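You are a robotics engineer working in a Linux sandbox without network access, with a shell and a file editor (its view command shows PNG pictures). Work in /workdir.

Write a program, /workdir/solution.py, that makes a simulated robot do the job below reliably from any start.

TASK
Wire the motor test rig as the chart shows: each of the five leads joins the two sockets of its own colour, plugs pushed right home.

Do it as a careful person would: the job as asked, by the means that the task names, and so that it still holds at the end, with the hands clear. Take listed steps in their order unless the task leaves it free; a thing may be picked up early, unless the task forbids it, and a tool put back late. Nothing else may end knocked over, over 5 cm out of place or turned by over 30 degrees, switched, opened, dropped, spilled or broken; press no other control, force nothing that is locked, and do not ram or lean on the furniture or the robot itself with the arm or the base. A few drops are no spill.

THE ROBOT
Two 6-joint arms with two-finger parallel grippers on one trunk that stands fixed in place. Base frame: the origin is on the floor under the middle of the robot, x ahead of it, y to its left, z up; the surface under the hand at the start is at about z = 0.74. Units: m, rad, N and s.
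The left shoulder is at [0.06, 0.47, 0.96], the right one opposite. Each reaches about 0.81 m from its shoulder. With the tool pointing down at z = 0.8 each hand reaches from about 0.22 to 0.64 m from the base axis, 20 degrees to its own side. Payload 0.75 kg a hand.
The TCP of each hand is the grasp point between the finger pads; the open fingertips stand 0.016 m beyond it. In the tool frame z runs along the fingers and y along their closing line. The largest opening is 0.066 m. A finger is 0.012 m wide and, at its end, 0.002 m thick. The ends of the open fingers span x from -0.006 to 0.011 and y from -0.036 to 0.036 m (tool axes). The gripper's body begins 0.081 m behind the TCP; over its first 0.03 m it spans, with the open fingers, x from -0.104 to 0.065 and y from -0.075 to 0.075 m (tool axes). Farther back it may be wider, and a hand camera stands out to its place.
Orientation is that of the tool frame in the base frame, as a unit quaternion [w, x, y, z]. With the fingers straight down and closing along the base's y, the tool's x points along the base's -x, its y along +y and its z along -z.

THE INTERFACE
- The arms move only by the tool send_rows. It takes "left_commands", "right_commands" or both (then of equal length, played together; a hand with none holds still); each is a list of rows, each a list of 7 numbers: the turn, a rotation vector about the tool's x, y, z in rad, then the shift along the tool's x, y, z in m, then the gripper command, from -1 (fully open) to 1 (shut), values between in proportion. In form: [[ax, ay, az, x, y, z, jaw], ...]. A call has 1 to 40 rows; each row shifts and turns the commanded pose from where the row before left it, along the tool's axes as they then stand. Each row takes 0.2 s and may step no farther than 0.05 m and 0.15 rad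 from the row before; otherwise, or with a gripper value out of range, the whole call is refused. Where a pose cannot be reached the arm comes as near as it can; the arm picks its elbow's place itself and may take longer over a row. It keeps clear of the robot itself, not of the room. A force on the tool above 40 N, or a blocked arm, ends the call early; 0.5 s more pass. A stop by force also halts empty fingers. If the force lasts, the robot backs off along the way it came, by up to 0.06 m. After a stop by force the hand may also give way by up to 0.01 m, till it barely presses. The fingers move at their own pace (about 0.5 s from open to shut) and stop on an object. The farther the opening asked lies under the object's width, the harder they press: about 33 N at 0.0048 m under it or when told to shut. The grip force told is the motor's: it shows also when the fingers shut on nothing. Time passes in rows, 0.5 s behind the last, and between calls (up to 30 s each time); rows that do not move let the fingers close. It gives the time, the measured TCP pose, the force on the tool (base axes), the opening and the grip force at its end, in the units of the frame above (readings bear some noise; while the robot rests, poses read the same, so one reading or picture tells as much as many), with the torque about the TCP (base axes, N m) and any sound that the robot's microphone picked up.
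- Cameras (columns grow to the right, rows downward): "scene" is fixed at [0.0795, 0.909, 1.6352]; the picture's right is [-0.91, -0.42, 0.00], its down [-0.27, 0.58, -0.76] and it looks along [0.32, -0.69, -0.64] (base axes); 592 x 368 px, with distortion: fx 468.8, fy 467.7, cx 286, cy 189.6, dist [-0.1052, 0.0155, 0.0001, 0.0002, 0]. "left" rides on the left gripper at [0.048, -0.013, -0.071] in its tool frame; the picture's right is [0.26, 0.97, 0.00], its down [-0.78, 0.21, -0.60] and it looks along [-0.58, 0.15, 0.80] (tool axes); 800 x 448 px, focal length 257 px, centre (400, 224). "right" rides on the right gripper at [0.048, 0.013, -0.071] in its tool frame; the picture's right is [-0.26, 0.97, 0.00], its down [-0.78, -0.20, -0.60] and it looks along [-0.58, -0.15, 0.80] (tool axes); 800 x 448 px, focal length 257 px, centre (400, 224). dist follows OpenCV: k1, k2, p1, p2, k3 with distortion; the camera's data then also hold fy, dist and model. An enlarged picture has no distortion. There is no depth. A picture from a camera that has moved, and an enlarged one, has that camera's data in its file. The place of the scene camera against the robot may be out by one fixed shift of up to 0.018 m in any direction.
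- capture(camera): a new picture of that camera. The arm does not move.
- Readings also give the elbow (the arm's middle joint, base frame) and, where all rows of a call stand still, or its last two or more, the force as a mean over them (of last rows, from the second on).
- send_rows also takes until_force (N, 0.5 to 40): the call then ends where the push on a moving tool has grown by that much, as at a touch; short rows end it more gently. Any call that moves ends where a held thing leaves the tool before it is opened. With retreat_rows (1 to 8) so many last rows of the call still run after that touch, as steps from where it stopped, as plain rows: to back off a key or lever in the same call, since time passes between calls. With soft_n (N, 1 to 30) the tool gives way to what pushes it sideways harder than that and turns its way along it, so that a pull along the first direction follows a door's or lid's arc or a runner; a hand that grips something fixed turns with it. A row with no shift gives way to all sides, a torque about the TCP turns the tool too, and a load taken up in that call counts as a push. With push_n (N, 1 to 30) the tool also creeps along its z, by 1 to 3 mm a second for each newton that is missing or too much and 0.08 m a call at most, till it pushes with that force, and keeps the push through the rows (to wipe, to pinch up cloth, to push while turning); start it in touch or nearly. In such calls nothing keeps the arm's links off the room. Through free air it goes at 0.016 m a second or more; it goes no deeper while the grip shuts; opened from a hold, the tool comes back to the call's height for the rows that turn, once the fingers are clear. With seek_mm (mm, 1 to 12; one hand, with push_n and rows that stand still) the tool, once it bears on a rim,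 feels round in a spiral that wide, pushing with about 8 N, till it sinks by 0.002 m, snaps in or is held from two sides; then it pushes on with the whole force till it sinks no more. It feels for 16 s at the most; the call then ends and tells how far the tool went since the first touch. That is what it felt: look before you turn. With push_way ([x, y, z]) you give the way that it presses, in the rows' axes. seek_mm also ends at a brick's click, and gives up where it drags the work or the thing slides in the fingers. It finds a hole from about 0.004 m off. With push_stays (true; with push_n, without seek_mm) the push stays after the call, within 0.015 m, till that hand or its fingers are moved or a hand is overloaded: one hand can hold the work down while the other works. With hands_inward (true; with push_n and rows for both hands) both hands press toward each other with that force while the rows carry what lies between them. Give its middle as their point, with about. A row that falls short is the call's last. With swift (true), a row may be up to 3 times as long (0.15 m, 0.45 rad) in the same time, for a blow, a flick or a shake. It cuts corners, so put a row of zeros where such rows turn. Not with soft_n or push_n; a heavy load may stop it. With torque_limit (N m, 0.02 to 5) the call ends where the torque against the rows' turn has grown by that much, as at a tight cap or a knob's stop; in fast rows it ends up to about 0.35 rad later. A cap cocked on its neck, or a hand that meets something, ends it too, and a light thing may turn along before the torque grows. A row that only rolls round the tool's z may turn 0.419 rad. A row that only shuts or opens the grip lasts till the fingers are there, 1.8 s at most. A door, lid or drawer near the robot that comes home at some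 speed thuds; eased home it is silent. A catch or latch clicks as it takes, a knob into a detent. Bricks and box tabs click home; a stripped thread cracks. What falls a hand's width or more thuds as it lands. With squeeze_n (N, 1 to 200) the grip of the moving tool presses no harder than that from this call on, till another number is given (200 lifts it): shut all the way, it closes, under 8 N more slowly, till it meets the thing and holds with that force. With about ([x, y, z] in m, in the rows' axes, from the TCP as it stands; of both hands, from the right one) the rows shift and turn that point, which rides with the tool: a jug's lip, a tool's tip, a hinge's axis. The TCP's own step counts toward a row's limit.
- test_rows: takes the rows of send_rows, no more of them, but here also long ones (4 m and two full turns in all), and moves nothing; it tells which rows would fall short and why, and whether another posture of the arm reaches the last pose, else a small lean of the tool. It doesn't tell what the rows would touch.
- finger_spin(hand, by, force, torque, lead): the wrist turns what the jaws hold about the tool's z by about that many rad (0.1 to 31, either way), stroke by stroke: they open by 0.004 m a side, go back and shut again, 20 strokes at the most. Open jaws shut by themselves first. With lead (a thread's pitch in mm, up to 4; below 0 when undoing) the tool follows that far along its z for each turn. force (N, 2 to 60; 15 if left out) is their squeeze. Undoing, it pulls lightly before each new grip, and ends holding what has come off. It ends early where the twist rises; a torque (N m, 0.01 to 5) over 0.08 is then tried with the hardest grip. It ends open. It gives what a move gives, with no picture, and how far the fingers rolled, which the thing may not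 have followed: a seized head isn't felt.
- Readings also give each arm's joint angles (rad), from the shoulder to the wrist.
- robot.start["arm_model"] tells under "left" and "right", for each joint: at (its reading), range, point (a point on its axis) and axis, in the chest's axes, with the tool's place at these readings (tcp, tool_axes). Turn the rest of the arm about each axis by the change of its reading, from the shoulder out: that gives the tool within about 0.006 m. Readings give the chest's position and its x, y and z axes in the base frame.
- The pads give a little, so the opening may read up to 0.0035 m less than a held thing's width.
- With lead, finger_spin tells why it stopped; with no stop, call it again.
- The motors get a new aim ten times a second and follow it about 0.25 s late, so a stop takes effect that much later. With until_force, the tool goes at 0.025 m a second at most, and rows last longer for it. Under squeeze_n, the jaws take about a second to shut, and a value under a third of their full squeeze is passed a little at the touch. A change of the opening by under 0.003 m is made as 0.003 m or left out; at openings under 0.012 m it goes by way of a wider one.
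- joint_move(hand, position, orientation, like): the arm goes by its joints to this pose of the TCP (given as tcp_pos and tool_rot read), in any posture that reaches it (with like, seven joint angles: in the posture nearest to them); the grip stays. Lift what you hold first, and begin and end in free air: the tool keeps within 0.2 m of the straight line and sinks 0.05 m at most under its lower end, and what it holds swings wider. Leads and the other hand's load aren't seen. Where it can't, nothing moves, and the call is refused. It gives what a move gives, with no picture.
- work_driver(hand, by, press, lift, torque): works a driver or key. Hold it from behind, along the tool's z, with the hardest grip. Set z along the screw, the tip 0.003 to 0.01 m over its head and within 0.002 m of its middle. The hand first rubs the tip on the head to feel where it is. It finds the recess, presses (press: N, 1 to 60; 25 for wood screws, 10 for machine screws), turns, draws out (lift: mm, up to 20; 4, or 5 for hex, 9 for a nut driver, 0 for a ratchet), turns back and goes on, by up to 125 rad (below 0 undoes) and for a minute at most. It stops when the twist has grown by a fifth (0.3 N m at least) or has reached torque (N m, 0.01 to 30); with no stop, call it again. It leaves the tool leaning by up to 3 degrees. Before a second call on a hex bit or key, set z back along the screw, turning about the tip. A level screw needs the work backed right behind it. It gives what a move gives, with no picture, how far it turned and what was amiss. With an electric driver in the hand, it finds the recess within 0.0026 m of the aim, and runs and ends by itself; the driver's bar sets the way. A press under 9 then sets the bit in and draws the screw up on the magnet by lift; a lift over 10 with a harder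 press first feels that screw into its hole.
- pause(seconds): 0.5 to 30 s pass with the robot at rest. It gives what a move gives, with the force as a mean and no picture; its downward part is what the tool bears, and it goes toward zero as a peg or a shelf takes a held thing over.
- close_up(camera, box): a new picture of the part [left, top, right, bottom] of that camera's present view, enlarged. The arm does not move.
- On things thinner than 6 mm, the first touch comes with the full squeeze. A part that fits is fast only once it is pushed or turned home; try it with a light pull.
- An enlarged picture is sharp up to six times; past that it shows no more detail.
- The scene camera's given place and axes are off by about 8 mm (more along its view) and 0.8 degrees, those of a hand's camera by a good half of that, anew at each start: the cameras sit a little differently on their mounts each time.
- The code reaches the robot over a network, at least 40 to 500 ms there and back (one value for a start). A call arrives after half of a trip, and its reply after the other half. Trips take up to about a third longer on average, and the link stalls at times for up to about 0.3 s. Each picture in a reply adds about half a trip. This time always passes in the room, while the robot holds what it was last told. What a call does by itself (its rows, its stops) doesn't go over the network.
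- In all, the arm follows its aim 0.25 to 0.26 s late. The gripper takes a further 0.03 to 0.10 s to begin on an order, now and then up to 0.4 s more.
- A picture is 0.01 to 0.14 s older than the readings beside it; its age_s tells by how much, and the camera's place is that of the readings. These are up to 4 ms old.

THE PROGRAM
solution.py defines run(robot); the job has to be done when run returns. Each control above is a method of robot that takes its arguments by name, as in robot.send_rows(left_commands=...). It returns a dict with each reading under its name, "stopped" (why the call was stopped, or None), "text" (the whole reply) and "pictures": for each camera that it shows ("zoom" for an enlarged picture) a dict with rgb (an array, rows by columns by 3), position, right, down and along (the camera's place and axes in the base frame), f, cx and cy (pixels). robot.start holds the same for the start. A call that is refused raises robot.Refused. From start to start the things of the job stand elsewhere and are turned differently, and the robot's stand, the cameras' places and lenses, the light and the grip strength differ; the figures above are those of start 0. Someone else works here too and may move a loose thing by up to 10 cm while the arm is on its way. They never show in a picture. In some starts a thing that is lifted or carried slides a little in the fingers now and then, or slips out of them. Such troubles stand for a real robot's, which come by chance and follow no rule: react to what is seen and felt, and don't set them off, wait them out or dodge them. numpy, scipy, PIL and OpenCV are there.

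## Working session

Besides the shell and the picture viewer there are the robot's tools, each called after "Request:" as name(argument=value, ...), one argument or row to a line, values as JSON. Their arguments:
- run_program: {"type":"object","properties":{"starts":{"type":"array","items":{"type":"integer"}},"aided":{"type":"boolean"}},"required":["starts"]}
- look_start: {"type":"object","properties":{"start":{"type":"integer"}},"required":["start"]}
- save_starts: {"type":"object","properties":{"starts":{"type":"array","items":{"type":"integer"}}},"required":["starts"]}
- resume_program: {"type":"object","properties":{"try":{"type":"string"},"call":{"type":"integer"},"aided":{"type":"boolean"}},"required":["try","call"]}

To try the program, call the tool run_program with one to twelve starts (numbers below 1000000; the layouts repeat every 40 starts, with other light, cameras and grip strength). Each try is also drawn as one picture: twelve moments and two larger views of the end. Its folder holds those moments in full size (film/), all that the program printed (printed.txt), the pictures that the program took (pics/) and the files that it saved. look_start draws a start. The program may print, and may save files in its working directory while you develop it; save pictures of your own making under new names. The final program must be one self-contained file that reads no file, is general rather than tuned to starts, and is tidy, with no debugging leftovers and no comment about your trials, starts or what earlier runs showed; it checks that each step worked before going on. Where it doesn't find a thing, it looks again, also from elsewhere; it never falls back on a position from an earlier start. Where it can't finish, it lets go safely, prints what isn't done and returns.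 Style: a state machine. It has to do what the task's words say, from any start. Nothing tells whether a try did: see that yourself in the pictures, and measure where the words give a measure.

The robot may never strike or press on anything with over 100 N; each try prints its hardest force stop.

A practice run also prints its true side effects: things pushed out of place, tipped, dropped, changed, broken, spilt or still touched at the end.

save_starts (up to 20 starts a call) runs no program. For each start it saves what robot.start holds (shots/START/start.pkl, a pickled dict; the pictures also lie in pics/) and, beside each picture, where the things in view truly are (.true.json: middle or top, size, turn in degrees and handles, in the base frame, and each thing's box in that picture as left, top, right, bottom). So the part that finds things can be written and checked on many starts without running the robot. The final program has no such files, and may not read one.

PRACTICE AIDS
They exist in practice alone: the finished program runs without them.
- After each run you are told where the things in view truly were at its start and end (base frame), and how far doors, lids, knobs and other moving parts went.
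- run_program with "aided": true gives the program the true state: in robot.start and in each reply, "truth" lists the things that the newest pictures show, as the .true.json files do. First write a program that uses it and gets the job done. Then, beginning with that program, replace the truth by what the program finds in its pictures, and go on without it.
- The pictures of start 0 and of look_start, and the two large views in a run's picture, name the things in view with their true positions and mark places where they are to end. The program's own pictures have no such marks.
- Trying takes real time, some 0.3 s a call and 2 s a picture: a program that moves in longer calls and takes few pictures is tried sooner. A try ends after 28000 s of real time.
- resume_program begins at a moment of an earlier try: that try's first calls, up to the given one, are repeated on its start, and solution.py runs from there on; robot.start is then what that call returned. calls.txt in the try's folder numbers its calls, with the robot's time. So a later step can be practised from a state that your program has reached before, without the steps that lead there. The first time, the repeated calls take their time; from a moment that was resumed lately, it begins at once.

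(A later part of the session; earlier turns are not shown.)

```bash
cd /workdir && cat src/30_plug.py src/35_cord.py src/40_arm.py
```

```text
# ---------------------------------------------------------------- plugs

# A plug's frame has its origin on the shoulder and x along the pin. Profiles are (x, radius).
BODY = [(-0.030, 0.0047), (-0.029, 0.0055), (-0.001, 0.0055), (0.0, 0.0047)]
TAIL = [(-0.038, 0.0027), (-0.030, 0.0036)]
PIN = [(0.0, 0.0019), (0.014, 0.0019), (0.016, 0.0008)]
PIN_LENGTH = 0.016
PLUG_RADIUS = 0.0055


def lathe(profile):
    a = np.linspace(0, 2 * np.pi, 48, endpoint=False)
    return np.array([[x, r * np.cos(t), r * np.sin(t)] for x, r in profile for t in a])


PARTS = [lathe(BODY), lathe(TAIL), lathe(PIN)]


def plug_frame(shoulder, heading, pitch=0.0):
    return frame(rot(Z * heading) @ rot(-Y * pitch), shoulder)


def heading_of(T):
    return np.arctan2(T[1, 0], T[0, 0])


def plug_hulls(view, plug):
    """For each part of a plug, its outline in the picture and the model points on it."""
    hulls = []
    for points in PARTS:
        uv = view.project(apply(plug, points)).astype(np.float32)
        k = cv2.convexHull(uv, returnPoints=False, clockwise=False)[:, 0]
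        hulls.append((uv[k], points[k]))
    return hulls


def plug_outline(view, plug, spacing):
    """Points round a plug's outline: in its frame, in the picture, their normals, and their part."""
    hulls, found = plug_hulls(view, plug), []
    for part, (uv, points) in enumerate(hulls):
        uv, points = np.vstack([uv, uv[:1]]), np.vstack([points, points[:1]])
        along = np.r_[0, np.cumsum(np.linalg.norm(np.diff(uv, axis=0), axis=1))]
        s = np.arange(0, along[-1], max(spacing, along[-1] / 150))
        k = np.clip(np.searchsorted(along, s, "right") - 1, 0, len(uv) - 2)
        model = np.stack([np.interp(s, along, c) for c in points.T], 1)
        pixel, normal = view.project(apply(plug, model)), normals_of(uv[k], uv[k + 1])
        keep = np.ones(len(s), bool)
        for other, (hull, _) in enumerate(hulls):
            if other != part:
                keep &= [cv2.pointPolygonTest(hull, tuple(p), False) < 0 for p in pixel + 2 * normal]
        found.append((model[keep], pixel[keep], normal[keep], np.full(keep.sum(), part)))
    return [np.concatenate(column) for column in zip(*found)]


def fit_plug(view, colour, guess, spread, reaches, with_pin=True):
    """Lay a plug's outline on the edges of a picture. `spread` tells how far it may turn and shift
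    from the guess. Gives its frame and the share of the visible outline that was found."""
    x, scale = np.zeros(6), view.scale(guess[:3, 3])
    for reach in reaches:
        pixels = max(2.0, reach * scale)
        model, uv, normal, part = plug_outline(view, guess @ nudge(x), max(1.5, 0.001 * scale))
        edges = np.array([find_edges(view.channel(colour), view.free, uv, normal, pixels, 0.04),
                          find_edges(view.channel("yellow"), view.free, uv, normal, pixels, 0.025)])
        offsets, found, visible = np.where(part < 2, edges[0], edges[1] * with_pin)
        found, target = found > 0, uv + normal * offsets[:, None]
        if found.sum() < 12:
            return guess, 0.0
        x, _ = refine(lambda x: ((view.project(apply(guess @ nudge(x), model)) - target) * normal).sum(1)[found]
                      / (0.4 * pixels), x, spread, rounds=3)
    return guess @ nudge(x), (found & (abs(offsets) < 0.6 * pixels)).sum() / max(visible.sum(), 12)


def stencil(*patches):
    """Points beside a plug's axis, as rows of (along, across, weight)."""
    return np.array([(x / 1000, y / 1000, weight / len(xs) / len(ys))
                     for xs, ys, weight in patches for x in xs for y in ys])


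COLOUR_STENCIL = stencil((range(-28, 0, 4), (-3.5, 0, 3.5), 0.36), ((-33, -36, -40, -44), (0,), 0.08),
                         (range(-28, 0, 4), (-8.5, 8.5), -0.22), ((-38, -42), (-5.5, 5.5), -0.06),
                         ((8, 12), (-4.5, 4.5), -0.08), ((22, 26), (0,), -0.04))
GOLD_STENCIL = stencil(((8, 10, 12, 14), (0,), 0.1), ((10, 14), (-4.5, 4.5), -0.06))
REAR_STENCIL = stencil((range(-29, -19), (-4.3, 4.3), 0.35), (range(-36, -8, 3), (0,), 0.2),
                       (range(-42, -32), (-4.7, 4.7), -0.3), (range(-30, -14, 3), (-8, 8), -0.15))


def match(view, colour, pattern, shoulders, axes):
    """How well a colour follows a stencil laid along each of these plugs."""
    across = unit(np.cross(axes, shoulders - view.T[:3, 3]))
    x, y, weight = pattern.T
    points = shoulders[:, None] + x[:, None] * axes[:, None] + y[:, None] * across[:, None]
    return sample(view.likeness(colour), view.project(points)) @ weight


def plug_merits(view, colour, shoulders, axes):
    """How much the picture looks like a plug at each of these places; 1 at best."""
    return match(view, colour, COLOUR_STENCIL, shoulders, axes) + match(view, "gold", GOLD_STENCIL, shoulders, axes)


def bench_map(view, colour, height, xs, ys):
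    """A colour's likeness on a level plane, with rows along `xs` and columns along `ys`."""
    points = np.stack(np.broadcast_arrays(xs[:, None], ys, height), -1)
    local = apply(inverse(view.T), points)
    return sample(view.likeness(colour), view.pixels(local)) * (local[..., 2] > 0.02)


def fit_lying(view, colour, guess):
    """The plug that lies on the bench near a guess: its frame, and how sure it is."""
    slides, best = box(np.arange(-0.006, 0.0061, 0.001), np.arange(-0.004, 0.0041, 0.001), [0]), (-np.inf, None)
    for turn in np.arange(-9, 10, 3) * DEG:
        plug = guess @ frame(p=-0.015 * X) @ plug_frame(0 * X, turn) @ frame(p=0.015 * X)
        shifts = slides @ plug[:3, :3].T
        merits = outline_merits(view, colour, plug, shifts)
        best = max(best, (merits.max(), shifted(plug, shifts[merits.argmax()])), key=lambda choice: choice[0])
    plug, share = fit_plug(view, colour, best[1], [1e-3, 0.02, 0.1, 0.003, 0.003, 0.0005], (0.0015, 0.001))
    return plug, (plug_merits(view, colour, plug[None, :3, 3], plug[None, :3, 0])[0] + share) / 2


def lying_plugs(view, colour, height, area):
    """The plugs of a colour that lie on the bench within an area (x0, x1, y0, y1), as (frame, merit)."""
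    xs, ys = np.arange(area[0], area[1], 0.0015), np.arange(area[2], area[3], 0.0015)
    flat = bench_map(view, colour, height, xs, ys)
    core, around = cv2.GaussianBlur(flat, (0, 0), 2.0), cv2.GaussianBlur(flat, (0, 0), 7.0)
    stout = np.where(core > 0.35, core - around, 0)
    peaks = np.argwhere((stout > 0.55) & (stout == ndimage.maximum_filter(stout, 11)))
    heading, along, across = (grid.ravel() for grid in np.meshgrid(
        np.arange(0, 360, 10) * DEG, np.arange(0.003, 0.028, 0.003), (-0.0015, 0, 0.0015)))
    axes = np.stack([np.cos(heading), np.sin(heading), 0 * heading], 1)
    found = []
    for i, j in sorted(peaks, key=lambda peak: -stout[tuple(peak)])[:12]:
        shoulders = [xs[i], ys[j], height] + along[:, None] * axes + across[:, None] * np.cross(Z, axes)
        merits = plug_merits(view, colour, shoulders, axes)
        ahead = axes @ axes[merits.argmax()] > 0
        for k in (np.where(ahead, merits, -1).argmax(), np.where(ahead, -1, merits).argmax()):
            if merits[k] > max(0.45, merits.max() - 0.15):
                found.append(fit_lying(view, colour, plug_frame(shoulders[k], heading[k])))
    return distinct(found)


def middle_of(plug):
    return apply(plug, [-0.015, 0, 0])


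def distinct(found):
    """Keep the best of the findings (frame, merit) that lie at one place."""
    kept = []
    for plug, merit in sorted(found, key=lambda finding: -finding[1]):
        if all(np.linalg.norm(middle_of(plug) - middle_of(other)) > 0.014 for other, _ in kept):
            kept.append((plug, merit))
    return kept


def outline_merits(view, colour, plug, shifts):
    """How well the picture's edges follow a plug's outline, with the plug moved by each of these shifts."""
    scale = view.scale(plug[:3, 3])
    model, _, normal, part = plug_outline(view, plug, max(1.0, 0.0008 * scale))
    uv, side = view.project(apply(plug, model) + shifts[:, None]), normal * max(1.0, 0.0005 * scale)
    falls = [sample(view.channel(name), uv - side) - sample(view.channel(name), uv + side) for name in (colour, "yellow")]
    shown = sample(view.free, uv - side) * sample(view.free, uv + side)
    return (shown * (np.tanh(np.maximum(np.where(part < 2, *falls), 0) / 0.08) - 0.4)).sum(1) / 50


def held_plug(view, colour, tool, guess):
    """Where a plug sits between the fingers: its frame in the tool's, and how well it fits.
    It may have slid along the pads, or turned between them."""
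    grip = apply(inverse(guess), PAD)[0] * X
    slides = box(np.arange(-0.012, 0.0121, 0.0008), [0], np.arange(-0.004, 0.0041, 0.001))
    doubt = 0.02 * np.log1p((slides[:, 0] / 0.002) ** 2) + 0.03 * np.log1p((slides[:, 2] / 0.001) ** 2)
    best = (-np.inf, None)
    for pitch in np.r_[-60:-15:3, -15:15:1.5, 15:61:3] * DEG:
        plug = tool @ guess @ frame(p=grip) @ plug_frame(0 * X, 0, pitch) @ frame(p=-grip)
        shifts = slides @ plug[:3, :3].T
        merits = outline_merits(view, colour, plug, shifts) - doubt - 0.02 * np.log1p((pitch / 0.05) ** 2)
        best = max(best, (merits.max(), shifted(plug, shifts[merits.argmax()])), key=lambda choice: choice[0])
    plug, share = fit_plug(view, colour, best[1], [1e-3, 0.02, 0.015, 0.001, 0.0005, 0.0007], (0.001, 0.0007, 0.0005))
    trace("   merit", round(best[0], 2), level=1)
    return inverse(tool) @ plug, share


def plug_in_socket(view, colour, socket):
    """How far a socket's plug stands out from home, or None if no plug is seen there."""
    outs = np.arange(-0.002, 0.0165, 0.001)
    axes = np.tile(socket[:3, 0], (len(outs), 1))
    merits = match(view, colour, REAR_STENCIL, socket[:3, 3] - outs[:, None] * axes, axes)
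    plug, share = fit_plug(view, colour, socket @ frame(p=-outs[merits.argmax()] * X),
                           [1e-3, 0.01, 0.02, 0.003, 0.0007, 0.0003], (0.002, 0.001, 0.0007), with_pin=False)
    out = -apply(inverse(socket), plug[:3, 3])[0]
    trace("socket", round(merits.max(), 2), round(share, 2), mm([outs[merits.argmax()], out]))
    return out if merits.max() + share > 0.9 else None


def seated_solid(k):
    """The room that a plug in socket `k` takes up, in the rig's frame."""
    return box((-0.045, 0), SOCKET_POINTS[k, 1] + np.array([-0.006, 0.006]), (-0.006, 0.006))


# ---------------------------------------------------------------- cords

CORD, CORD_RADIUS, CORD_STEP = 0.32, 0.002, 0.006
TAIL_END = -0.038 * X
RING = np.array([[r * np.cos(a), r * np.sin(a), 0] for r in (0.3, 0.65, 1) for a in np.arange(0, 360, 30) * DEG])


def likeness_in(views, colour, points):
    """A colour's likeness at these points, from several pictures together."""
    each = np.array([sample(view.likeness(colour), view.project(points)) for view in views])
    return np.where(each.max(0) > 0, each.max(0), each.min(0))


def covered(views, colour, points):
    """Whether any other lead than this one shows at these points."""
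    return np.max([likeness_in(views, other, points) for other in COLOURS if other != colour], axis=0) > 0.7


def clutter(views, colour, points, radius):
    """The share of the bench round each point that the other leads cover."""
    return covered(views, colour, points[:, None] + radius * RING).mean(1)


def follow_cord(views, colour, plug, table):
    """The way of a cord from its plug's tail on: points CORD_STEP apart, and how well each is seen."""
    bends, tail = np.linspace(-0.45, 0.45, 7), apply(plug, TAIL_END)
    ways, headings, merits = tail[None, None], np.array([heading_of(plug) + np.pi]), np.zeros(1)
    for length in np.arange(CORD_STEP, CORD, CORD_STEP):
        merits, headings = (merits[:, None] - 2 * bends ** 2).ravel(), (headings[:, None] + bends).ravel()
        ways, axes = np.repeat(ways, len(bends), 0), np.stack([np.cos(headings), np.sin(headings), 0 * headings], 1)
        ahead = ways[:, -1] + CORD_STEP * axes
        ahead[:, 2] = np.interp(length, (0.02, 0.15), (tail[2], table + CORD_RADIUS))
        seen = likeness_in(views, colour, ahead[:, None] + np.cross(Z, axes)[:, None] * [[-0.0014], [0], [0.0014]]).mean(1)
        again = np.linalg.norm(ways[:, :-2] - ahead[:, None], axis=2).min(1, initial=1) < CORD_STEP
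        merits += np.where(again, -0.5, seen)
        order = np.argsort(-merits)
        cells = np.round(np.c_[ahead[:, :2] / 0.0015, headings / 0.3])[order]
        keep = order[np.sort(np.unique(cells, axis=0, return_index=True)[1])[:500]]
        ways, headings, merits = np.concatenate([ways, ahead[:, None]], 1)[keep], headings[keep], merits[keep]
    return ways[0], likeness_in(views, colour, ways[0])


def trailed(point, ways, length):
    """Where a thing at `point` ends when a cord of this length draws it along each of these ways."""
    for ahead in ways:
        slack = point - ahead
        point = ahead + slack * np.minimum(1, length / (np.linalg.norm(slack, axis=1, keepdims=True) + 1e-9))
    return point


def blocks(m, points):
    """Whether a plug in socket `m` keeps the fingers from plugs at these points of the rig's frame."""
    return (points[..., 0] > -0.065) & (abs(points[..., 1] - SOCKET_POINTS[m, 1]) < 0.06)


def traps(colour, points, k):
    """Whether the finished lead of this colour lies round these points of the rig's frame,
    or between them and socket `k`."""
    left, right = [y for other, _, y in SOCKETS if other == colour]
    reach, target = 0.045 + 0.42 * np.sqrt(CORD ** 2 - (left - right) ** 2), SOCKET_POINTS[k, 1]
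    if (colour in SUPPLY) != (SOCKETS[k][0] in SUPPLY):
        left, right = (np.inf, right) if target < right else (left, -np.inf)
    x, y = points[..., 0], points[..., 1]
    return (x > -reach) & (y > right - 0.025) & (y < left + 0.025) & (colour != SOCKETS[k][0])


# ---------------------------------------------------------------- the arms

# The robot keeps this outline of the open hand clear of its body, whose front is a wall.
GUARDED = skeleton(finger_solids(0.064) + [box((-0.02, 0.014), (-0.074, 0.074), (-0.078, -0.098)),
                                           box((0, 0.06), (-0.012, 0.012), (-0.077, -0.1))], 0.012)
BODY_FRONT, BODY_TOP = 0.172, 0.832
STIFFNESS = np.array([85, 260, 250, 45, 80, 15])
MOST_LEAD = 0.115


class Arm:
    """One arm. Its joints read a little off, so it knows its pose both as read and as it really is."""

    def __init__(self, hand, start):
        self.hand, self.side = hand, 1 if hand == "left" else -1
        self.kinematics = Kinematics(start["arm_model"][hand], np.array(start["chest position"]))
        self.take(start)
        self.command, self.lag, self.opening = self.read, np.zeros(6), WIDEST
        view = View(start["pictures"][hand])
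        self.lens = inverse(self.read) @ view.read
        self.mount, self.mount_share = find_mount(view, self.lens, self.width)
        self.errors, self.caution = np.zeros(12), 0.006
        self.optics = view.f[0], view.centre + 0.5, np.array([view.width, view.height])

    def take(self, reply):
        w, x, y, z = reply[self.hand + "_tool_rot"]
        self.read = frame(Rotation.from_quat([x, y, z, w]).as_matrix(), reply[self.hand + "_tcp_pos"])
        self.width = reply[self.hand + "_gripper_width"]
        self.force = np.array(reply[self.hand + "_ft_force"])

    @property
    def camera(self):
        """The camera's frame in the tool's."""
        return nudge(self.errors[6:]) @ self.mount

    @property
    def joints(self):
        return self.kinematics.solve(self.read, True) + self.errors[:6]

    @property
    def pose(self):
        return self.kinematics.forward(self.joints)

    @property
    def trailing(self):
        """How far the joints now lie behind their command, through friction and sag."""
        return self.kinematics.solve(self.command, True) - self.kinematics.solve(self.read, True)

    def as_read(self, pose):
        return self.kinematics.forward(self.kinematics.solve(pose, True) - self.errors[:6])

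    def leading(self, pose, force=0 * X, at=0 * X):
        """The command that brings the soft joints to a pose, bearing with `force` at the point `at`."""
        q = self.kinematics.solve(pose, True)
        give = self.kinematics.levers(q, at) @ force / STIFFNESS
        give *= min(1.0, MOST_LEAD / max(abs(self.lag + give).max(), 1e-6))
        return self.kinematics.forward(q - self.errors[:6] + self.lag + give)

    def ease(self, pose):
        """How far the arm is from its limits at this pose, in rad or their like; below zero out of reach."""
        q = self.kinematics.solve(pose)
        if q is None:
            return -1.0
        low, high = self.kinematics.limits.T
        x, y, _ = pose[:3, 3] - self.kinematics.hand * pose[:3, 2]
        ease = min((q - low).min(), (high - q).min(), q[2] - 0.4, q[4] - 0.15, max(x - 0.15, y * self.side - 0.22) / 0.15)
        if pose[0, 3] < BODY_FRONT + 0.16:
            x, _, z = apply(self.as_read(pose), GUARDED).T
            clearance = (x - BODY_FRONT + 4 * np.maximum(z - BODY_TOP, 0)).min()
            ease = min(ease, 0.08 + 30 * (clearance - self.caution))
        return ease

    def window(self, target, size):
        """The part of the camera's picture that shows `size` metres round a target."""
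        f, centre, whole = self.optics
        local = apply(inverse(self.pose @ self.camera), target)
        half = whole * np.clip(f * size / max(local[2], 0.01) / whole[1], 1 / 12, 1 / 2)
        middle = np.clip(centre + f * local[:2] / max(local[2], 0.01), half, whole - half)
        return [float(edge) for edge in (*(middle - half), *(middle + half))]

    def view(self, picture):
        """A picture from this hand, with its camera where it really is and the fingers masked."""
        view = View(picture)
        view.joints = self.kinematics.solve(view.read @ inverse(self.lens), True)
        tool = self.kinematics.forward(view.joints + self.errors[:6])
        view.T = tool @ self.camera
        return view.without([apply(tool @ nudge(self.errors[6:]), solid) for solid in finger_solids(self.width)], 0.0007)

    def camera_slopes(self, q):
        """The camera's frame at these joint readings, and how each of the errors turns and shifts it."""
        frames = self.kinematics.chain(q + self.errors[:6])
        tool = frames[-1]
        axes = np.vstack([self.kinematics.axes(frames), tool[:3, :3].T])
        camera = tool @ self.camera
        return camera, slopes(camera, axes, [F[:3, 3] for F in frames] + [tool[:3, 3]] * 2, tool[:3, :3].T)


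def slopes(T, axes, pivots, ways):
    """How the frame T turns and shifts, in its own axes, with turns about `axes` and shifts along `ways`."""
    turns = np.vstack([axes, np.zeros_like(ways)])
    shifts = np.vstack([np.cross(axes, T[:3, 3] - np.array(pivots)), ways])
    return np.hstack([turns @ T[:3, :3], shifts @ T[:3, :3]]).T


class Calibration:
    """The rig's place and both arms' errors, fitted to all the views of the rig so far."""
    SPREAD = np.r_[0.05, 0.1, 0.1, 0.002, np.tile([0.02, 0.02, 0.02, 0.05, 0.03, 0.05] + [0.006] * 3 + [0.0012] * 3, 2)]
    NOISE = np.diag([0.002] * 3 + [0.0006] * 3) ** 2

    def __init__(self, arms, rig):
        self.arms, self.sights = arms, []
        self.prior = np.r_[0, rig[:2, 3], TABLE + SOCKET_HEIGHT, np.zeros(24)]
        self.x, self.covariance = self.prior, np.diag(self.SPREAD ** 2)

    @property
    def rig(self):
        return frame(rot(Z * self.x[0]), self.x[1:4])

    def predict(self, arm, q):
        """The camera's frame in the rig's, and its slopes."""
        camera, by_arm = arm.camera_slopes(q)
        J, k = np.zeros((6, 28)), 4 + 12 * HANDS.index(arm.hand)
        J[:, :4], J[:, k:k + 12] = -slopes(camera, [Z], [self.x[1:4]], np.eye(3)), by_arm
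        return inverse(self.rig) @ camera, J

    def doubt(self, arm, q):
        """Covariance of the camera's frame against the rig."""
        J = self.predict(arm, q)[1]
        return J @ self.covariance @ J.T + self.NOISE

    def add(self, arm, q, camera, covariance):
        """Take in one more view, unless it goes against the others."""
        seen = inverse(self.rig) @ camera
        miss = difference(self.predict(arm, q)[0], seen)
        if miss @ np.linalg.solve(self.doubt(arm, q) + covariance, miss) > 40:
            return False
        self.sights.append((arm, q, seen, np.linalg.inv(covariance + self.NOISE)))
        for _ in range(3):
            H, g = np.diag(self.SPREAD ** -2), (self.prior - self.x) / self.SPREAD ** 2
            for arm, q, seen, weight in self.sights:
                predicted, J = self.predict(arm, q)
                miss = difference(predicted, seen)
                if seen is not self.sights[-1][2] or _:
                    weight = weight / (1 + miss @ weight @ miss / 20)
                H, g = H + J.T @ weight @ J, g + J.T @ weight @ miss
            self.covariance = np.linalg.inv(H)
            self.x = self.x + self.covariance @ g
            for hand, errors in zip(HANDS, self.x[4:].reshape(2, 12)):
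                self.arms[hand].errors = errors
        return True
```

```bash
cd /workdir && cat src/50_station.py src/60_plan.py src/70_bench.py src/90_run.py
```

```text
# ---------------------------------------------------------------- moving and looking

TRAVEL_HEIGHT = TABLE + 0.16


def aimed(arm, target, heading, tilt, distance, pixel):
    """The pose that shows `target` at a distance in the direction `pixel` (right, down; per unit along)."""
    R = tool_axes(heading, tilt)
    return frame(R, target - R @ apply(arm.camera, distance * unit([*pixel, 1])))


def park_pose(arm):
    return frame(tool_axes(0, 0), [0.28, 0.42 * arm.side, 1.0])


class Station:
    """The robot with its two arms and their cameras. One arm works while the other is parked."""

    def __init__(self, robot):
        self.robot = robot
        self.arms = {hand: Arm(hand, robot.start) for hand in HANDS}
        self.calibration = None
        self.seated = set()
        self.heard = ""

    @property
    def rig(self):
        return self.calibration.rig

    @property
    def table(self):
        return self.rig[2, 3] - SOCKET_HEIGHT

    def socket(self, k):
        return self.rig @ frame(p=SOCKET_POINTS[k])

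    def open_sockets(self, colour):
        return [k for k, socket in enumerate(SOCKETS) if socket[0] == colour and k not in self.seated]

    def seated_solids(self):
        return [apply(self.rig, seated_solid(k)) for k in self.seated]

    def take(self, arm, reply):
        for each in self.arms.values():
            each.take(reply)
        self.heard += str(reply.get("heard", ""))
        if reply["stopped"] or "out of reach" in reply["text"]:
            arm.command = arm.read
            arm.caution += 0.003 * ("robot's body" in reply["text"])
            raise Trouble(reply["stopped"] or "the arm fell short")

    def steer(self, arm, commands, rest):
        """Lead the commanded pose through these poses, and rest for so many rows."""
        rows, jaw = [], 1 - 2 * arm.opening / WIDEST
        for command in commands:
            n = int(np.ceil(max(*np.divide(gap(arm.command, command), (0.048, 0.145)), 1)))
            steps = [blend(arm.command, command, k / n) for k in range(n + 1)]
            rows += [difference(a, b) for a, b in zip(steps, steps[1:])]
            arm.command = command
        rows = [[*map(float, row), float(jaw)] for row in rows + [np.zeros(6)] * rest]
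        for k in range(0, len(rows), 40):
            self.take(arm, self.robot.send_rows(**{arm.hand + "_commands": rows[k:k + 40]}))

    def grip(self, arm, opening):
        arm.opening = opening
        self.steer(arm, [], 4)

    def move(self, arm, *poses, step=0.035, rest=1):
        start, path = arm.kinematics.forward(arm.kinematics.solve(arm.command, True) + arm.errors[:6]), []
        for pose in poses:
            path += arm.kinematics.way(start, pose, step)
            start = pose
        self.steer(arm, [arm.as_read(pose) for pose in path], rest)
        arm.lag = arm.trailing
        distance, angle = gap(arm.read, arm.command)
        if distance > 0.045 or angle > 0.2:
            raise Trouble("the arm is held back")

    def track(self, arm, pose, learn=0.5, rest=1):
        """One short step that goes on the way the arm came, with the command ahead by the joints' lag."""
        self.steer(arm, [arm.leading(pose)], rest)
        arm.lag = arm.lag + learn * (arm.trailing - arm.lag)

    def travel(self, arm, goal):
        """Go over everything on the bench to a pose, with the other arm out of the way."""
        self.park(self.arms[OTHER[arm.hand]])
        self.move(arm, raised(arm.pose, TRAVEL_HEIGHT), raised(goal, TRAVEL_HEIGHT), goal, rest=3)

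    def park(self, arm):
        if gap(arm.pose, park_pose(arm))[0] > 0.05:
            self.move(arm, raised(arm.pose, TRAVEL_HEIGHT), park_pose(arm), step=0.045)

    def reset(self, arm):
        """Bring an empty arm back to its parking place and posture, by its joints."""
        pose = park_pose(arm)
        x, y, z, w = map(float, Rotation.from_matrix(pose[:3, :3]).as_quat())
        like = np.insert(arm.kinematics.solve(pose), 2, 0).tolist()
        self.take(arm, self.robot.joint_move(hand=arm.hand, position=pose[:3, 3].tolist(),
                                             orientation=[w, x, y, z], like=like))
        arm.command = pose

    def look(self, arm, target=None, size=0.0):
        """A picture from a hand, whole or enlarged to show `size` metres round a target."""
        if target is None:
            picture = self.robot.capture(camera=arm.hand)["pictures"][arm.hand]
        else:
            picture = self.robot.close_up(camera=arm.hand, box=arm.window(target, size))["pictures"]["zoom"]
        return arm.view(picture)

    def calibrate(self, view, arm):
        """Use the rig in a picture to correct the arms' errors. Gives the rig's frame in the camera's, or None."""
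        if self.calibration is None:
            found = search_rig(view, TABLE + SOCKET_HEIGHT)
            if found is None:
                return None
            self.calibration = Calibration(self.arms, found[0])
        view = view.without(self.seated_solids(), 0.001)
        distance = np.linalg.norm(view.T[:3, 3] - self.rig[:3, 3])
        doubt = np.diag(self.calibration.doubt(arm, view.joints))
        reach = 2.5 * np.sqrt(doubt[:2].sum() * distance ** 2 + doubt[3:5].sum())
        if reach > 0.015:
            found = search_rig(view, self.rig[2, 3])
            if found:
                view.T, reach = self.rig @ inverse(found[0]) @ found[1], 0.004
        covariance = fit_rig(view, self.rig, min(reach, 0.02), (0.03, 0.01))
        seen = inverse(view.T) @ self.rig
        if covariance is not None and self.calibration.add(arm, view.joints, view.T, covariance):
            return seen
        if not self.calibration.sights:
            self.calibration = None
        return None

    def sight_socket(self, arm, k):
        """Where a socket near the hand is, as this arm reckons in its present posture."""
        seen = self.calibrate(self.look(arm), arm)
        trace("sight", seen is not None and mm(difference(self.socket(k), arm.pose @ arm.camera @ seen @ frame(p=SOCKET_POINTS[k]))))
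        return self.socket(k) if seen is None else arm.pose @ arm.camera @ seen @ frame(p=SOCKET_POINTS[k])

    def view_from_above(self, point, distance, turn=0.0):
        """Bring the better placed hand over a point, looking down on it. Gives the arm."""
        choices = []
        for arm, heading, tilt in itertools.product(self.arms.values(), (0, -25, 25), (0, 12, 24)):
            pose = aimed(arm, point, turn + heading * DEG, tilt * DEG, distance, (0, -0.5))
            at_work = gap(arm.pose, park_pose(arm))[0] > 0.05
            choices.append((min(arm.ease(pose), 0.3) + 0.05 * at_work - 0.002 * (tilt + abs(heading)), arm, pose))
        _, arm, pose = max(choices, key=lambda choice: choice[0])
        self.travel(arm, pose)
        return arm

    def survey(self, arm):
        """Look at the rig from several sides till this arm knows its own errors. True if it does."""
        for y, heading, distance in ((0, 20, 0.36), (0.1, 10, 0.3), (-0.05, 35, 0.3), (0.15, 0, 0.38), (0.05, 25, 0.42)):
            target = np.array([0.5, y * arm.side, TABLE + SOCKET_HEIGHT])
            self.travel(arm, aimed(arm, target, -heading * arm.side * DEG, 35 * DEG, distance, (0.04, -0.5)))
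            view = self.look(arm)
            if self.calibrate(view, arm) is not None:
                break
        else:
            return False
        poses, sockets, good = [], apply(self.rig, SOCKET_POINTS), 0
        for back, y, up, heading, tilt in itertools.product(
                (0.1, 0.17, 0.24), (0, 0.12, 0.24), (0.06, 0.1), (-75, -40, 0, 40, 75), (20, 35)):
            pose = frame(tool_axes(heading * DEG, tilt * DEG), [self.rig[0, 3] - back, y * arm.side, self.rig[2, 3] + up])
            shown = (sample(view.free, view.project(sockets, pose @ arm.camera)) > 0).sum()
            if min(arm.ease(pose), arm.ease(raised(pose, TRAVEL_HEIGHT))) > 0.2 and shown >= 5:
                poses.append(pose)
        for _ in range(min(10, len(poses))):
            doubts = [np.linalg.slogdet(self.calibration.doubt(arm, arm.kinematics.solve(pose)))[1] for pose in poses]
            self.travel(arm, poses.pop(np.argmax(doubts)))
            good += self.calibrate(self.look(arm), arm) is not None
            if good == 5:
                break
        trace("survey", good, _, self.calibration.x[:4], np.round(arm.errors * 1000, 1), arm.mount[:3, 3], arm.mount_share)
        return good >= 3


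# ---------------------------------------------------------------- choosing how to take a plug

NARROW = 0.018
HEEL = np.array([0.009, 0, 0.015])
BACKS = (0.019, 0.023, 0.016, 0.027)
HOVER = 0.05
RUN_UP = 0.06
FREE_FRONT = BODY_FRONT + 0.085
TILTS = np.array([22, 27, 17, 32, 12]) * DEG
ROLLS = np.array([0, 8, -8, 16, -16, 24, -24, 32, -32]) * DEG
NEVER = 1e3
HAND_POINTS = skeleton(finger_solids(NARROW) + PALM, 0.016)
HAND_MARGINS = 0.001 + 0.06 * np.linalg.norm(HAND_POINTS - PAD, axis=1)


def rolled(roll):
    return frame(rot(X * roll))


def grip_on(tilt, roll, back=BACKS[0]):
    """The tool's frame in a lying plug's: the fingertips reach down to the bench, `back` behind the shoulder."""
    R = tool_axes(0, tilt)
    depth = (PLUG_RADIUS - (PLUG_RADIUS + 0.002) * abs(np.sin(roll))) / np.cos(roll)
    return rolled(roll) @ frame(R, np.array([-back, 0, -depth]) - R @ HEEL)


def pinch_on(point, heading, tilt):
    """The tool's frame with the fingertips down on the bench, at either side of a point of a cord."""
    R = tool_axes(heading, tilt)
    return frame(R, point - CORD_RADIUS * Z - R @ HEEL)


class Planner:
    """Rates the ways to hold a plug by the arm's reach and by the hand's room beside the rig."""

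    def __init__(self, station):
        self.station = station

    def above(self, pose, height):
        """A pose raised by a height; near the rig it also draws away from the panels."""
        near = pose[0, 3] > self.station.rig[0, 3] - 0.05
        return shifted(pose, [-0.5 * near * max(0, height - 0.012), 0, height])

    def room(self, tool, socket=None):
        """How much more room the hand has than it needs, against the rig and the plugs in it."""
        solids = np.array(RIG_SOLIDS + [seated_solid(k) for k in self.station.seated if k != socket])
        points = apply(inverse(self.station.rig) @ tool, HAND_POINTS)
        near = points[:, 0] > -0.07
        outside = np.maximum(solids.min(1) * [1, 1, 0] - Z - points[near, None], points[near, None] - solids.max(1))
        distance = np.linalg.norm(np.maximum(outside, 0), axis=2) + np.minimum(outside.max(2), 0)
        above = (points[:, 2] + SOCKET_HEIGHT - HAND_MARGINS)[HAND_POINTS[:, 2] < -0.02]
        return min(np.min(distance.min(1) - HAND_MARGINS[near], initial=0.02), above.min())

    def strain(self, arm, tool, before, socket=None):
        """The cost of a pose that the hand comes to from `before`."""
        ease = min(arm.ease(tool), arm.ease(before))
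        room = self.room(tool, socket) if ease > 0.08 else -1
        if room < -0.006:
            return NEVER
        return 8 * max(0, 0.4 - ease) + 150 * max(0, 0.003 - room) + 2000 * max(0, -room)

    def best_roll(self, rate, weight):
        best = (NEVER, 0.0)
        for roll in ROLLS:
            if weight * roll ** 2 < best[0]:
                best = min(best, (weight * roll ** 2 + rate(roll), roll))
        return best

    def pick(self, arm, plug, tilt):
        """The cost and the roll for taking a lying plug."""
        def rate(roll):
            tool = plug @ grip_on(tilt, roll)
            return self.strain(arm, tool, self.above(tool, HOVER))
        return self.best_roll(rate, 15)

    def seat(self, arm, k, held):
        """The cost and the roll for putting a plug, held at `held` in the tool's frame, into socket `k`."""
        def rate(roll):
            tool = self.station.socket(k) @ rolled(roll) @ inverse(held)
            return self.strain(arm, tool, shifted(tool, [-RUN_UP, 0, 0.045]), k)
        return self.best_roll(rate, 4)

    def seat_costs(self, k):
        return np.array([[self.seat(arm, k, inverse(grip_on(tilt, 0)))[0] + 20 * (tilt - TILTS[0]) ** 2
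                          for tilt in TILTS] for arm in self.station.arms.values()])

    def pick_costs(self, plug):
        return np.array([[self.pick(arm, plug, tilt)[0] for tilt in TILTS] for arm in self.station.arms.values()])

    def hold(self, costs):
        """The cheapest of a table of costs: (cost, arm, tilt)."""
        hand, tilt = np.unravel_index(costs.argmin(), costs.shape)
        return costs.min(), self.station.arms[HANDS[hand]], TILTS[tilt]

    def trapped(self, points, k):
        """Whether a plug for socket `k` at these points would catch on a finished lead."""
        local = apply(inverse(self.station.rig), points)
        return sum(traps(colour, local, k) for colour in COLOURS if not self.station.open_sockets(colour)) > 0

    def awkward(self, points, k):
        """What it costs later if the plug for socket `k` lies at these points."""
        x, y, _ = apply(inverse(self.station.rig), points).T
        beyond = [x + 0.09, FREE_FRONT - points[..., 0], abs(y + 0.015) - 0.33]
        return 100 * np.maximum(beyond, 0).sum(0) + 4 * self.trapped(points, k)

    def hauls(self, point, ends, views):
        """The places to which a point of a cord may be drawn, and their costs. `ends` are the lead's plugs,
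        as (middle, length of cord up to it, socket); the first is to be moved."""
        station = self.station
        goals = box(station.rig[0, 3] - np.arange(0.07, 0.35, 0.03), station.rig[1, 3] + np.arange(-0.37, 0.35, 0.03), point[2:])
        corners = np.where([True, False, False], goals, point)
        ways = np.vstack([np.linspace(point + 0 * goals, corners, 6), np.linspace(corners, goals, 8)])
        costs = 4 * np.linalg.norm(goals - point, axis=1)
        for n, (middle, length, k) in enumerate(ends):
            if k in station.seated:
                taut = np.linalg.norm(ways - middle, axis=2).max(0) - max(length - 0.06, np.linalg.norm(point - middle))
                costs += NEVER * (taut > 0.005)
            else:
                places = trailed(middle, ways, length)
                costs += self.awkward(places, k) + 4 * clutter(views, SOCKETS[k][0], places, 0.025)
                costs += 100 * np.maximum(0.05 * (n == 0) - np.linalg.norm(places - middle, axis=1), 0)
        return goals, costs

    def fetch(self, cord, costs, ends, views):
        """How to draw a plug to a better place by its cord, whose points have these costs: (arm, pinch, goal).
        `ends` are the lead's plugs, as (middle, length of cord from it to each point, socket)."""
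        choices, best = [], (NEVER / 2, None)
        for i in np.nonzero(costs < NEVER)[0]:
            goals, hauls = self.hauls(cord[i], [(middle, lengths[i], k) for middle, lengths, k in ends], views)
            choices.append((costs[i] + hauls.min(), i, goals, costs[i] + hauls))
        for least, i, goals, totals in sorted(choices, key=lambda choice: choice[0]):
            along = np.arctan2(*(cord[i + 1] - cord[i - 1])[1::-1])
            for askew, tilt, back, arm in itertools.product(
                    (0, 25, -25, 50, -50), (15, 28, 40), (0, 180), self.station.arms.values()):
                cost = 0.0008 * (askew ** 2 + (tilt - 15) ** 2)
                if least + cost < best[0]:
                    pinch = pinch_on(cord[i], along + (askew + back) * DEG, tilt * DEG)
                    cost += self.strain(arm, pinch, self.above(pinch, HOVER))
                for j in np.argsort(totals)[:40]:
                    if totals[j] + cost >= best[0]:
                        break
                    goal = shifted(pinch, goals[j] - cord[i])
                    if arm.ease(goal) > 0.15 and self.room(goal) > 0.003:
                        best = (totals[j] + cost, (arm, pinch, goal))
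        trace("  fetch cost", round(best[0], 1), "least", round(min([c[0] for c in choices] + [NEVER]), 1), len(choices))
        return best[1]

    def resting_place(self, arm, k, others):
        """Where this arm can lay down its plug so that it can be taken on to socket `k`: the plug's frame."""
        seat_costs, best = self.seat_costs(k), (NEVER, None)
        mates = [self.station.socket(m)[:3, 3] for m in self.station.seated if SOCKETS[m][0] == SOCKETS[k][0]]
        for back, y, heading in itertools.product((0.1, 0.14, 0.18), np.arange(-0.36, 0.33, 0.04), (-45, 0, 45)):
            plug = self.station.rig @ plug_frame([-back, y, PLUG_RADIUS - SOCKET_HEIGHT], heading * DEG)
            tool, middle = plug @ grip_on(TILTS[0], 0), middle_of(plug)
            cost = 5 * np.linalg.norm(tool[:3, 3] - arm.pose[:3, 3]) + 0.5 * gap(tool, arm.pose)[1]
            cost += sum(100 * max(0, 0.06 - np.linalg.norm(middle_of(other) - middle)) for other in others)
            cost += sum(100 * max(0, np.linalg.norm(mate - 0.04 * X - middle) - CORD + 0.08) for mate in mates) + self.awkward(middle, k)
            if cost + seat_costs.min() < best[0]:
                cost += self.strain(arm, tool, self.above(tool, HOVER))
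            if cost + seat_costs.min() < best[0]:
                cost += (self.pick_costs(plug) + seat_costs).min()
                best = min(best, (cost, plug), key=lambda choice: choice[0])
        return best[1]


# ---------------------------------------------------------------- what lies on the bench

LOOK_DISTANCE, LOOK_SIZE = 0.22, 0.085
LANDMARKS = np.array([[0.016, 0, 0], [-0.015, 0.009, 0], [-0.015, -0.009, 0], [-0.045, 0, 0]])
FOOTPRINT = box(np.arange(-0.002, 0.0111, 0.001), (-0.012, -0.0105, -0.009, -0.0075, 0.0075, 0.009, 0.0105, 0.012), [-0.003])
PLUG_TOP = box(np.arange(-0.029, 0, 0.001), (-0.003, -0.0015, 0, 0.0015, 0.003), [0.002])


class Lying:
    """A plug on the bench. `crowding` tells, for each of BACKS, how much lies where the fingers would go;
    it is `buried` if another lead lies over it."""

    def __init__(self, colour, plug, merit=1.0, view=None):
        self.colour, self.frame, self.merit = colour, plug, merit
        self.middle, self.fresh = middle_of(plug), True
        self.crowding, self.buried = np.zeros(len(BACKS)), False
        if view:
            self.crowding = covered([view], colour, apply(plug, FOOTPRINT - np.outer(BACKS, X)[:, None])).mean(1)
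            self.buried = covered([view], colour, apply(plug, PLUG_TOP)).mean() > 0.06


class Bench:
    """The loose plugs, as last seen."""

    def __init__(self, station):
        self.station, self.plugs = station, []

    def loose(self, colour):
        return [plug for plug in self.plugs if plug.colour == colour]

    def missing(self, colour):
        return len(self.loose(colour)) < len(self.station.open_sockets(colour))

    def near(self, old, reach):
        """The freshly seen plug that is the same as an old one, or None."""
        plugs = [plug for plug in self.loose(old.colour) if plug.fresh and np.linalg.norm(plug.middle - old.middle) < reach]
        return plugs[0] if plugs else None

    def forget(self, plug):
        self.plugs = [other for other in self.plugs if other is not plug]

    def disturb(self):
        for plug in self.plugs:
            plug.fresh = False

    def read(self, view, point, reach):
        """Take in what a picture shows within `reach` of a point. Gives it with the rig masked."""
        station = self.station
        view = view.without([apply(station.rig, solid) for solid in RIG_SOLIDS] + station.seated_solids(), 0.0)
        area = (point[0] - reach, point[0] + reach, point[1] - reach, point[1] + reach)
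        shown = [plug for plug in self.plugs if view.shows(apply(plug.frame, LANDMARKS)).mean() > 0.5
                 and abs(plug.middle - point).max() < reach - 0.02]
        self.plugs = [plug for plug in self.plugs if plug not in shown or not view.shows(apply(plug.frame, LANDMARKS)).all()]
        for colour in filter(station.open_sockets, COLOURS):
            known = [fit_lying(view, colour, self.flat(plug.frame)) for plug in shown if plug.colour == colour]
            found = lying_plugs(view, colour, station.table + PLUG_RADIUS, area)
            for plug, merit in distinct(found + [(plug, merit + 0.08) for plug, merit in known]):
                trace("  saw", colour, mm(middle_of(plug)[:2]), round(heading_of(plug) / DEG), round(merit, 2), level=1)
                if merit > 0.68:
                    self.note(Lying(colour, plug, merit, view))
        return view

    def flat(self, plug):
        """This plug's frame, level on the bench."""
        return plug_frame([*plug[:2, 3], self.station.table + PLUG_RADIUS], heading_of(plug))

    def note(self, new):
        same = [plug for plug in self.loose(new.colour) if np.linalg.norm(plug.middle - new.middle) < 0.02]
        if all(not plug.fresh or plug.merit < new.merit + 0.1 for plug in same):
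            self.plugs = [plug for plug in self.plugs if plug not in same] + [new]
        ranked = sorted(self.loose(new.colour), key=lambda plug: -plug.merit - 0.15 * plug.fresh)
        self.plugs = [plug for plug in self.plugs if plug not in ranked[len(self.station.open_sockets(new.colour)):]]

    def look_at(self, point, turn=0.0):
        arm = self.station.view_from_above(point, LOOK_DISTANCE, turn)
        return self.read(self.station.look(arm, point, LOOK_SIZE), point, 0.17)

    def cord(self, colour, plug, views):
        """Look along a plug's cord. Gives its points, how well each is seen, and the pictures."""
        views, point = list(views), apply(plug, -0.1 * X)
        for _ in range(4):
            views.append(self.look_at(np.r_[point[:2], self.station.table]))
            cord, seen = follow_cord(views, colour, plug, self.station.table)
            hidden = ndimage.minimum_filter1d(~np.any([view.shows(cord) for view in views], axis=0), 5)[8:-8]
            if not hidden.any():
                break
            point = cord[12 + hidden.argmax()]
        return cord, seen, views

    def spots(self):
        """Points from which the whole bench in front of the rig is seen, in an order that is short to go."""
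        rows = self.station.rig[0, 3] - np.array([0.04, 0.14, 0.24])
        return [np.array([x, y, self.station.table]) for n, y in enumerate((-0.36, -0.18, 0, 0.18, 0.36))
                for x in rows[::(-1) ** n]]


def run(robot):
    Job(robot).run()
```

```bash
cd /workdir && cat tmp/tr.sh tmp/pv.py; sed -n '/^ *50[0-9]/,/^ *76[0-9]/p' runs/018_start9/trace.txt | grep -v "saw " | cut -c1-230 | head -120
```

```text
#!/bin/bash
# short trace of a run
grep -v '^\.' /workdir/runs/$1/trace.txt | grep -vE ' (sight|survey|scan) ' | sed -E 's/\[[0-9. ]*\]//; s/ +/ /g' | cut -c1-${2:-150}
exec(open('/workdir/tmp/lib.py').read())
# pv.py RUN cols scale idx...   (idx: the last picture taken before that call number)
st,D=load(sys.argv[1]); P=[i for i,c in enumerate(D['log']) if c['reply'].get('pictures')]
sel=[max(p for p in P if p<=int(a)) for a in sys.argv[4:]]
if not sel: print(P)
else: mont([(255*(picture(D,i)['rgb'][::-1,::-1,::-1]/255.)**0.75).astype(np.uint8) for i in sel],'/workdir/tmp/o.png',int(sys.argv[2]),float(sys.argv[3]),sel)
500 search red
.504 CHOOSE
.504 TAKE
504 take red 281.4 31.4 145 -> 0 left 17 0  [0. 0. 0. 0.]
512   grip 19 [0. 0. 0. 0.] off -1.3 1.7 0.8 w 0.0096
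.512 LIFT
.513 CARRY
.515 LINE_UP
518 sight False
.519    merit 0.23
519   line held -2.5 0.3 1.0 pitch -6 0.63 roll 0 tip -33.2 -19.2 1.4
.519 BACK_OFF
.520 CARRY
.521 LINE_UP
524 sight False
.525    merit 0.64
525   line held 1.4 -0.0 -0.2 pitch 2 0.71 roll 0 tip -28.5 -18.9 2.3
.525 BACK_OFF
.526 CARRY
.527 LINE_UP
530 sight False
.531    merit 0.66
531   line held 0.2 0.1 -0.2 pitch 0 0.7 roll 0 tip -29.7 -18.3 2.5
.531 BACK_OFF
.532 CARRY
.533 LINE_UP
536 sight False
.537    merit 0.65
537   line held -0.1 0.1 -0.2 pitch -0 0.71 roll 0 tip -29.1 -18.0 2.1
.537 BACK_OFF
.538 CARRY
.539 LINE_UP
542 sight False
.543    merit 0.63
543   line held 0.4 -0.3 -0.3 pitch 0 0.74 roll 0 tip -28.4 -18.0 2.0
.543 BACK_OFF
.544 CARRY
.545 LINE_UP
548 sight False
.549    merit 0.61
549   line held -0.4 0.1 0.8 pitch -1 0.7 roll 0 tip -28.9 -17.5 3.1
.549 BACK_OFF
.550 CARRY
.550 LAY_DOWN
550 lay 388.5 107.4 -1
.555 LET_GO
.557 CHOOSE
.559 CHOOSE
.559 FETCH
559 fetch red 406.8 76.3
569   fetch cost 500.0 least 1000.0 0
.569 CHOOSE
.569 FETCH
569 fetch red 406.6 75.9
579   fetch cost 500.0 least 1000.0 0
.579 CHOOSE
.579 TAKE
579 take red 406.6 76.2 -50 -> 0 left 17 0  [0.28 0.3  0.23 0.24]
587   grip 19 [0.12 0.12 0.12 0.1 ] off -1.2 -3.3 2.6 w 0.01
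.587 LIFT
.588 CARRY
.590 LINE_UP
593 sight False
.594    merit 0.33
594   line held 1.0 0.9 0.8 pitch -2 0.85 roll 0 tip -13.1 9.4 -0.8
.594 BACK_OFF
.595 CARRY
.596 LINE_UP
599 sight -3.0 6.1 -6.6 1.0 0.1 -1.3
.600    merit 0.77
600   line held 0.1 0.2 0.1 pitch 1 0.84 roll 0 tip -20.4 -0.7 1.7
.600 ENTER
606   in -4.1 -0.3 -0.4 |-0.7 -1.0 0.3 |0.1 -1.0 0.1 |3.8 -0.4 2.3
.606 PUSH
613   push 7.0/11 8.2/21 8.3/28 8.2/24 8.4/22 p15.4/21 snap 15.6 0.1 2.4
.613 RELEASE
616 sight 1.8 -0.9 2.9 -0.4 0.4 0.0
617 socket 0.69 0.8 2.0 0.0
.617 CHOOSE
.617 CHECK
619 sight 6.3 4.6 -0.7 0.5 -0.1 0.8
620 socket 0.72 0.8 1.0 0.2
.620 CHOOSE
.620 CHECK
622 sight 0.1 -1.9 -1.2 0.1 -0.3 0.3
623 socket 0.91 0.88 -1.0 -0.0
.623 CHOOSE
.623 CHECK
625 sight 1.7 0.1 1.7 0.2 -0.4 -0.3
626 socket 0.9 0.81 1.0 0.0
.626 CHOOSE
.626 CHECK
629 sight -1.1 -2.3 -1.3 0.7 -0.7 0.3
630 socket 0.36 0.19 9.0 8.0
.630 CHECK
632 sight 1.7 3.0 -0.8 0.8 -0.4 0.2
633 socket 0.44 0.24 11.0 9.5
.633 CHECK
635 sight 5.9 1.9 3.3 -0.1 -0.5 1.3
636 socket 0.43 0.24 10.0 10.1
.636 CHOOSE
.636 CHECK
638 sight -1.1 -1.7 -1.0 0.4 -0.6 0.2
639 socket 1.0 0.75 -2.0 0.1
.639 CHOOSE
.639 CHECK
641 sight -3.8 3.6 -1.1 0.5 -0.9 -0.4
642 socket 1.0 0.79 -2.0 -1.1
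.642 CHOOSE
.642 CHECK
644 sight -6.3 4.5 -0.5 0.4 -1.2 -0.3
645 socket 0.44 0.51 5.0 3.5
.645 TAKE_IN_SOCKET
.651 PUSH
661   push 12.6/15 12.8/23 12.9/19 13.0/23 13.2/29 Y13.1/35 Z13.1/26 p13.6/22 y14.2/25 NO SNAP 13.8 1.1 -2.2
.661 REGRIP
.664 PUSH
673   push 15.6/13 15.7/22 15.9/27 16.0/25 16.1/31 Y16.2/34 Z16.2/28 p22.8/16 NO SNAP 22.3 0.6 -3.8
.673 RELEASE
676 sight -1.8 2.5 0.7 0.0 0.2 -0.1
```

```bash
cd /workdir && ls runs/018_start9 runs/018_start9/film | head -50; ls runs/018_start9/pics | wc -l; ls runs/ | tail -30; cat tmp/explib.py tmp/dev.py
```

```text
runs/018_start9:
calls.txt
film
film.png
log.pkl
pics
printed.txt
solution.py
trace.txt

runs/018_start9/film:
00_0s.png
01_62s.png
02_141s.png
03_233s.png
04_364s.png
05_565s.png
06_866s.png
07_1066s.png
08_1317s.png
09_1624s.png
10_2111s.png
11_2561s.png
866
015_start27
015_start4
016_start1
016_start13
016_start2
016_start27
016_start3
016_start4
016_start5
016_start6
017_start1
017_start11
017_start12
017_start2
017_start27
017_start28
017_start3
017_start7
018_start0
018_start10
018_start14
018_start15
018_start16
018_start17
018_start18
018_start19
018_start20
018_start21
018_start8
018_start9
import pickle,time
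np.set_printoptions(precision=4,suppress=True,linewidth=200)
def reading_pose(r,h):
    q=r[h+'_tool_rot']; return frame(Rotation.from_quat(list(q[1:])+[q[0]]).as_matrix(),r[h+'_tcp_pos'])
def joints(r,h): return np.array(r[h+'_joint angles'])[[0,1,3,4,5,6]]
def brief(r): return ' | '.join(l for l in r['text'].split('\n') if not l.startswith(('left_','right_','chest','clock')) and 'joints allow' not in l)
def mm(v): return ' '.join('%.1f'%(1000*x) for x in v)
REC=None
def trace(*a,level=0):
    if REC is None:
        if level<=globals().get('VERBOSE',0): print(*a)
    else:
        with open('trace.txt','a') as f: print('%s%d'%('.'*level,len(REC.log)),*a,file=f)
class Rec:
    """records all calls"""
    def __init__(s,robot): s._r=robot; s.start=robot.start; s.Refused=robot.Refused; s.log=[]; s.st=None; s.truth=robot.start.get('truth')
    def __getattr__(s,n):
        f=getattr(s._r,n)
        def g(**k):
            r=f(**k); d=dict(r); st=s.st
            if r.get('truth'): s.truth=r['truth']
            e=dict(name=n,args=k,reply=d,cmd={h:a.command for h,a in st.arms.items()})
            if d.get('pictures'):
                d['pictures']={c:dict(p,rgb=cv2.imencode('.jpg',np.ascontiguousarray(p['rgb']),[cv2.IMWRITE_JPEG_QUALITY,97,cv2.IMWRITE_JPEG_SAMPLING_FACTOR,cv2.IMWRITE_JPEG_SAMPLING_FACTOR_444])[1]) for c,p in d['pictures'].items()}
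                e['x']=st.calibration and st.calibration.x; e['cov']=st.calibration and st.calibration.covariance; e['seated']=set(st.seated)
            if r.get('stopped') or 'out of reach' in r.get('text',''): trace('STOP',brief(r)[:300])
            s.log.append(e); return r
        return g
    def save(s): pickle.dump(dict(start=dict(s.start),log=s.log),open('log.pkl','wb'))
def true_plugs(truth):
    out=[]
    for t in truth:
        if t['name'].endswith('plug'):
            c=t['name'].split()[0]; ends=[e for l in truth if l['name']==c+' lead' for e in l['corners']]
            if not ends: continue
            e=min(ends,key=lambda e:np.linalg.norm(np.subtract(e,t['centre']))); d=np.subtract(t['centre'],e)
            hd=np.arctan2(d[1],d[0]); out.append((c,plug_frame(np.array(t['centre'])+0.011*unit(d*[1,1,0]),hd)))
    return out
def peek(station,arm):
    pass
def run(robot):
    global REC
    cv2.setNumThreads(1); t=time.time()
    REC=Rec(robot); job=Job(REC); REC.st=job.station
    try: job.run()
    finally:
        REC.save(); print('seated',len(job.station.seated),'picks',job.picks,'troubles',job.troubles,'real %.0f cpu %.0f'%(time.time()-t,time.process_time()))
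```

```bash
cd /workdir && python3 tmp/pv.py 018_start9 3 0.6 518 519 629 630 633 636 645 593 599
```

```text
(no output)
```

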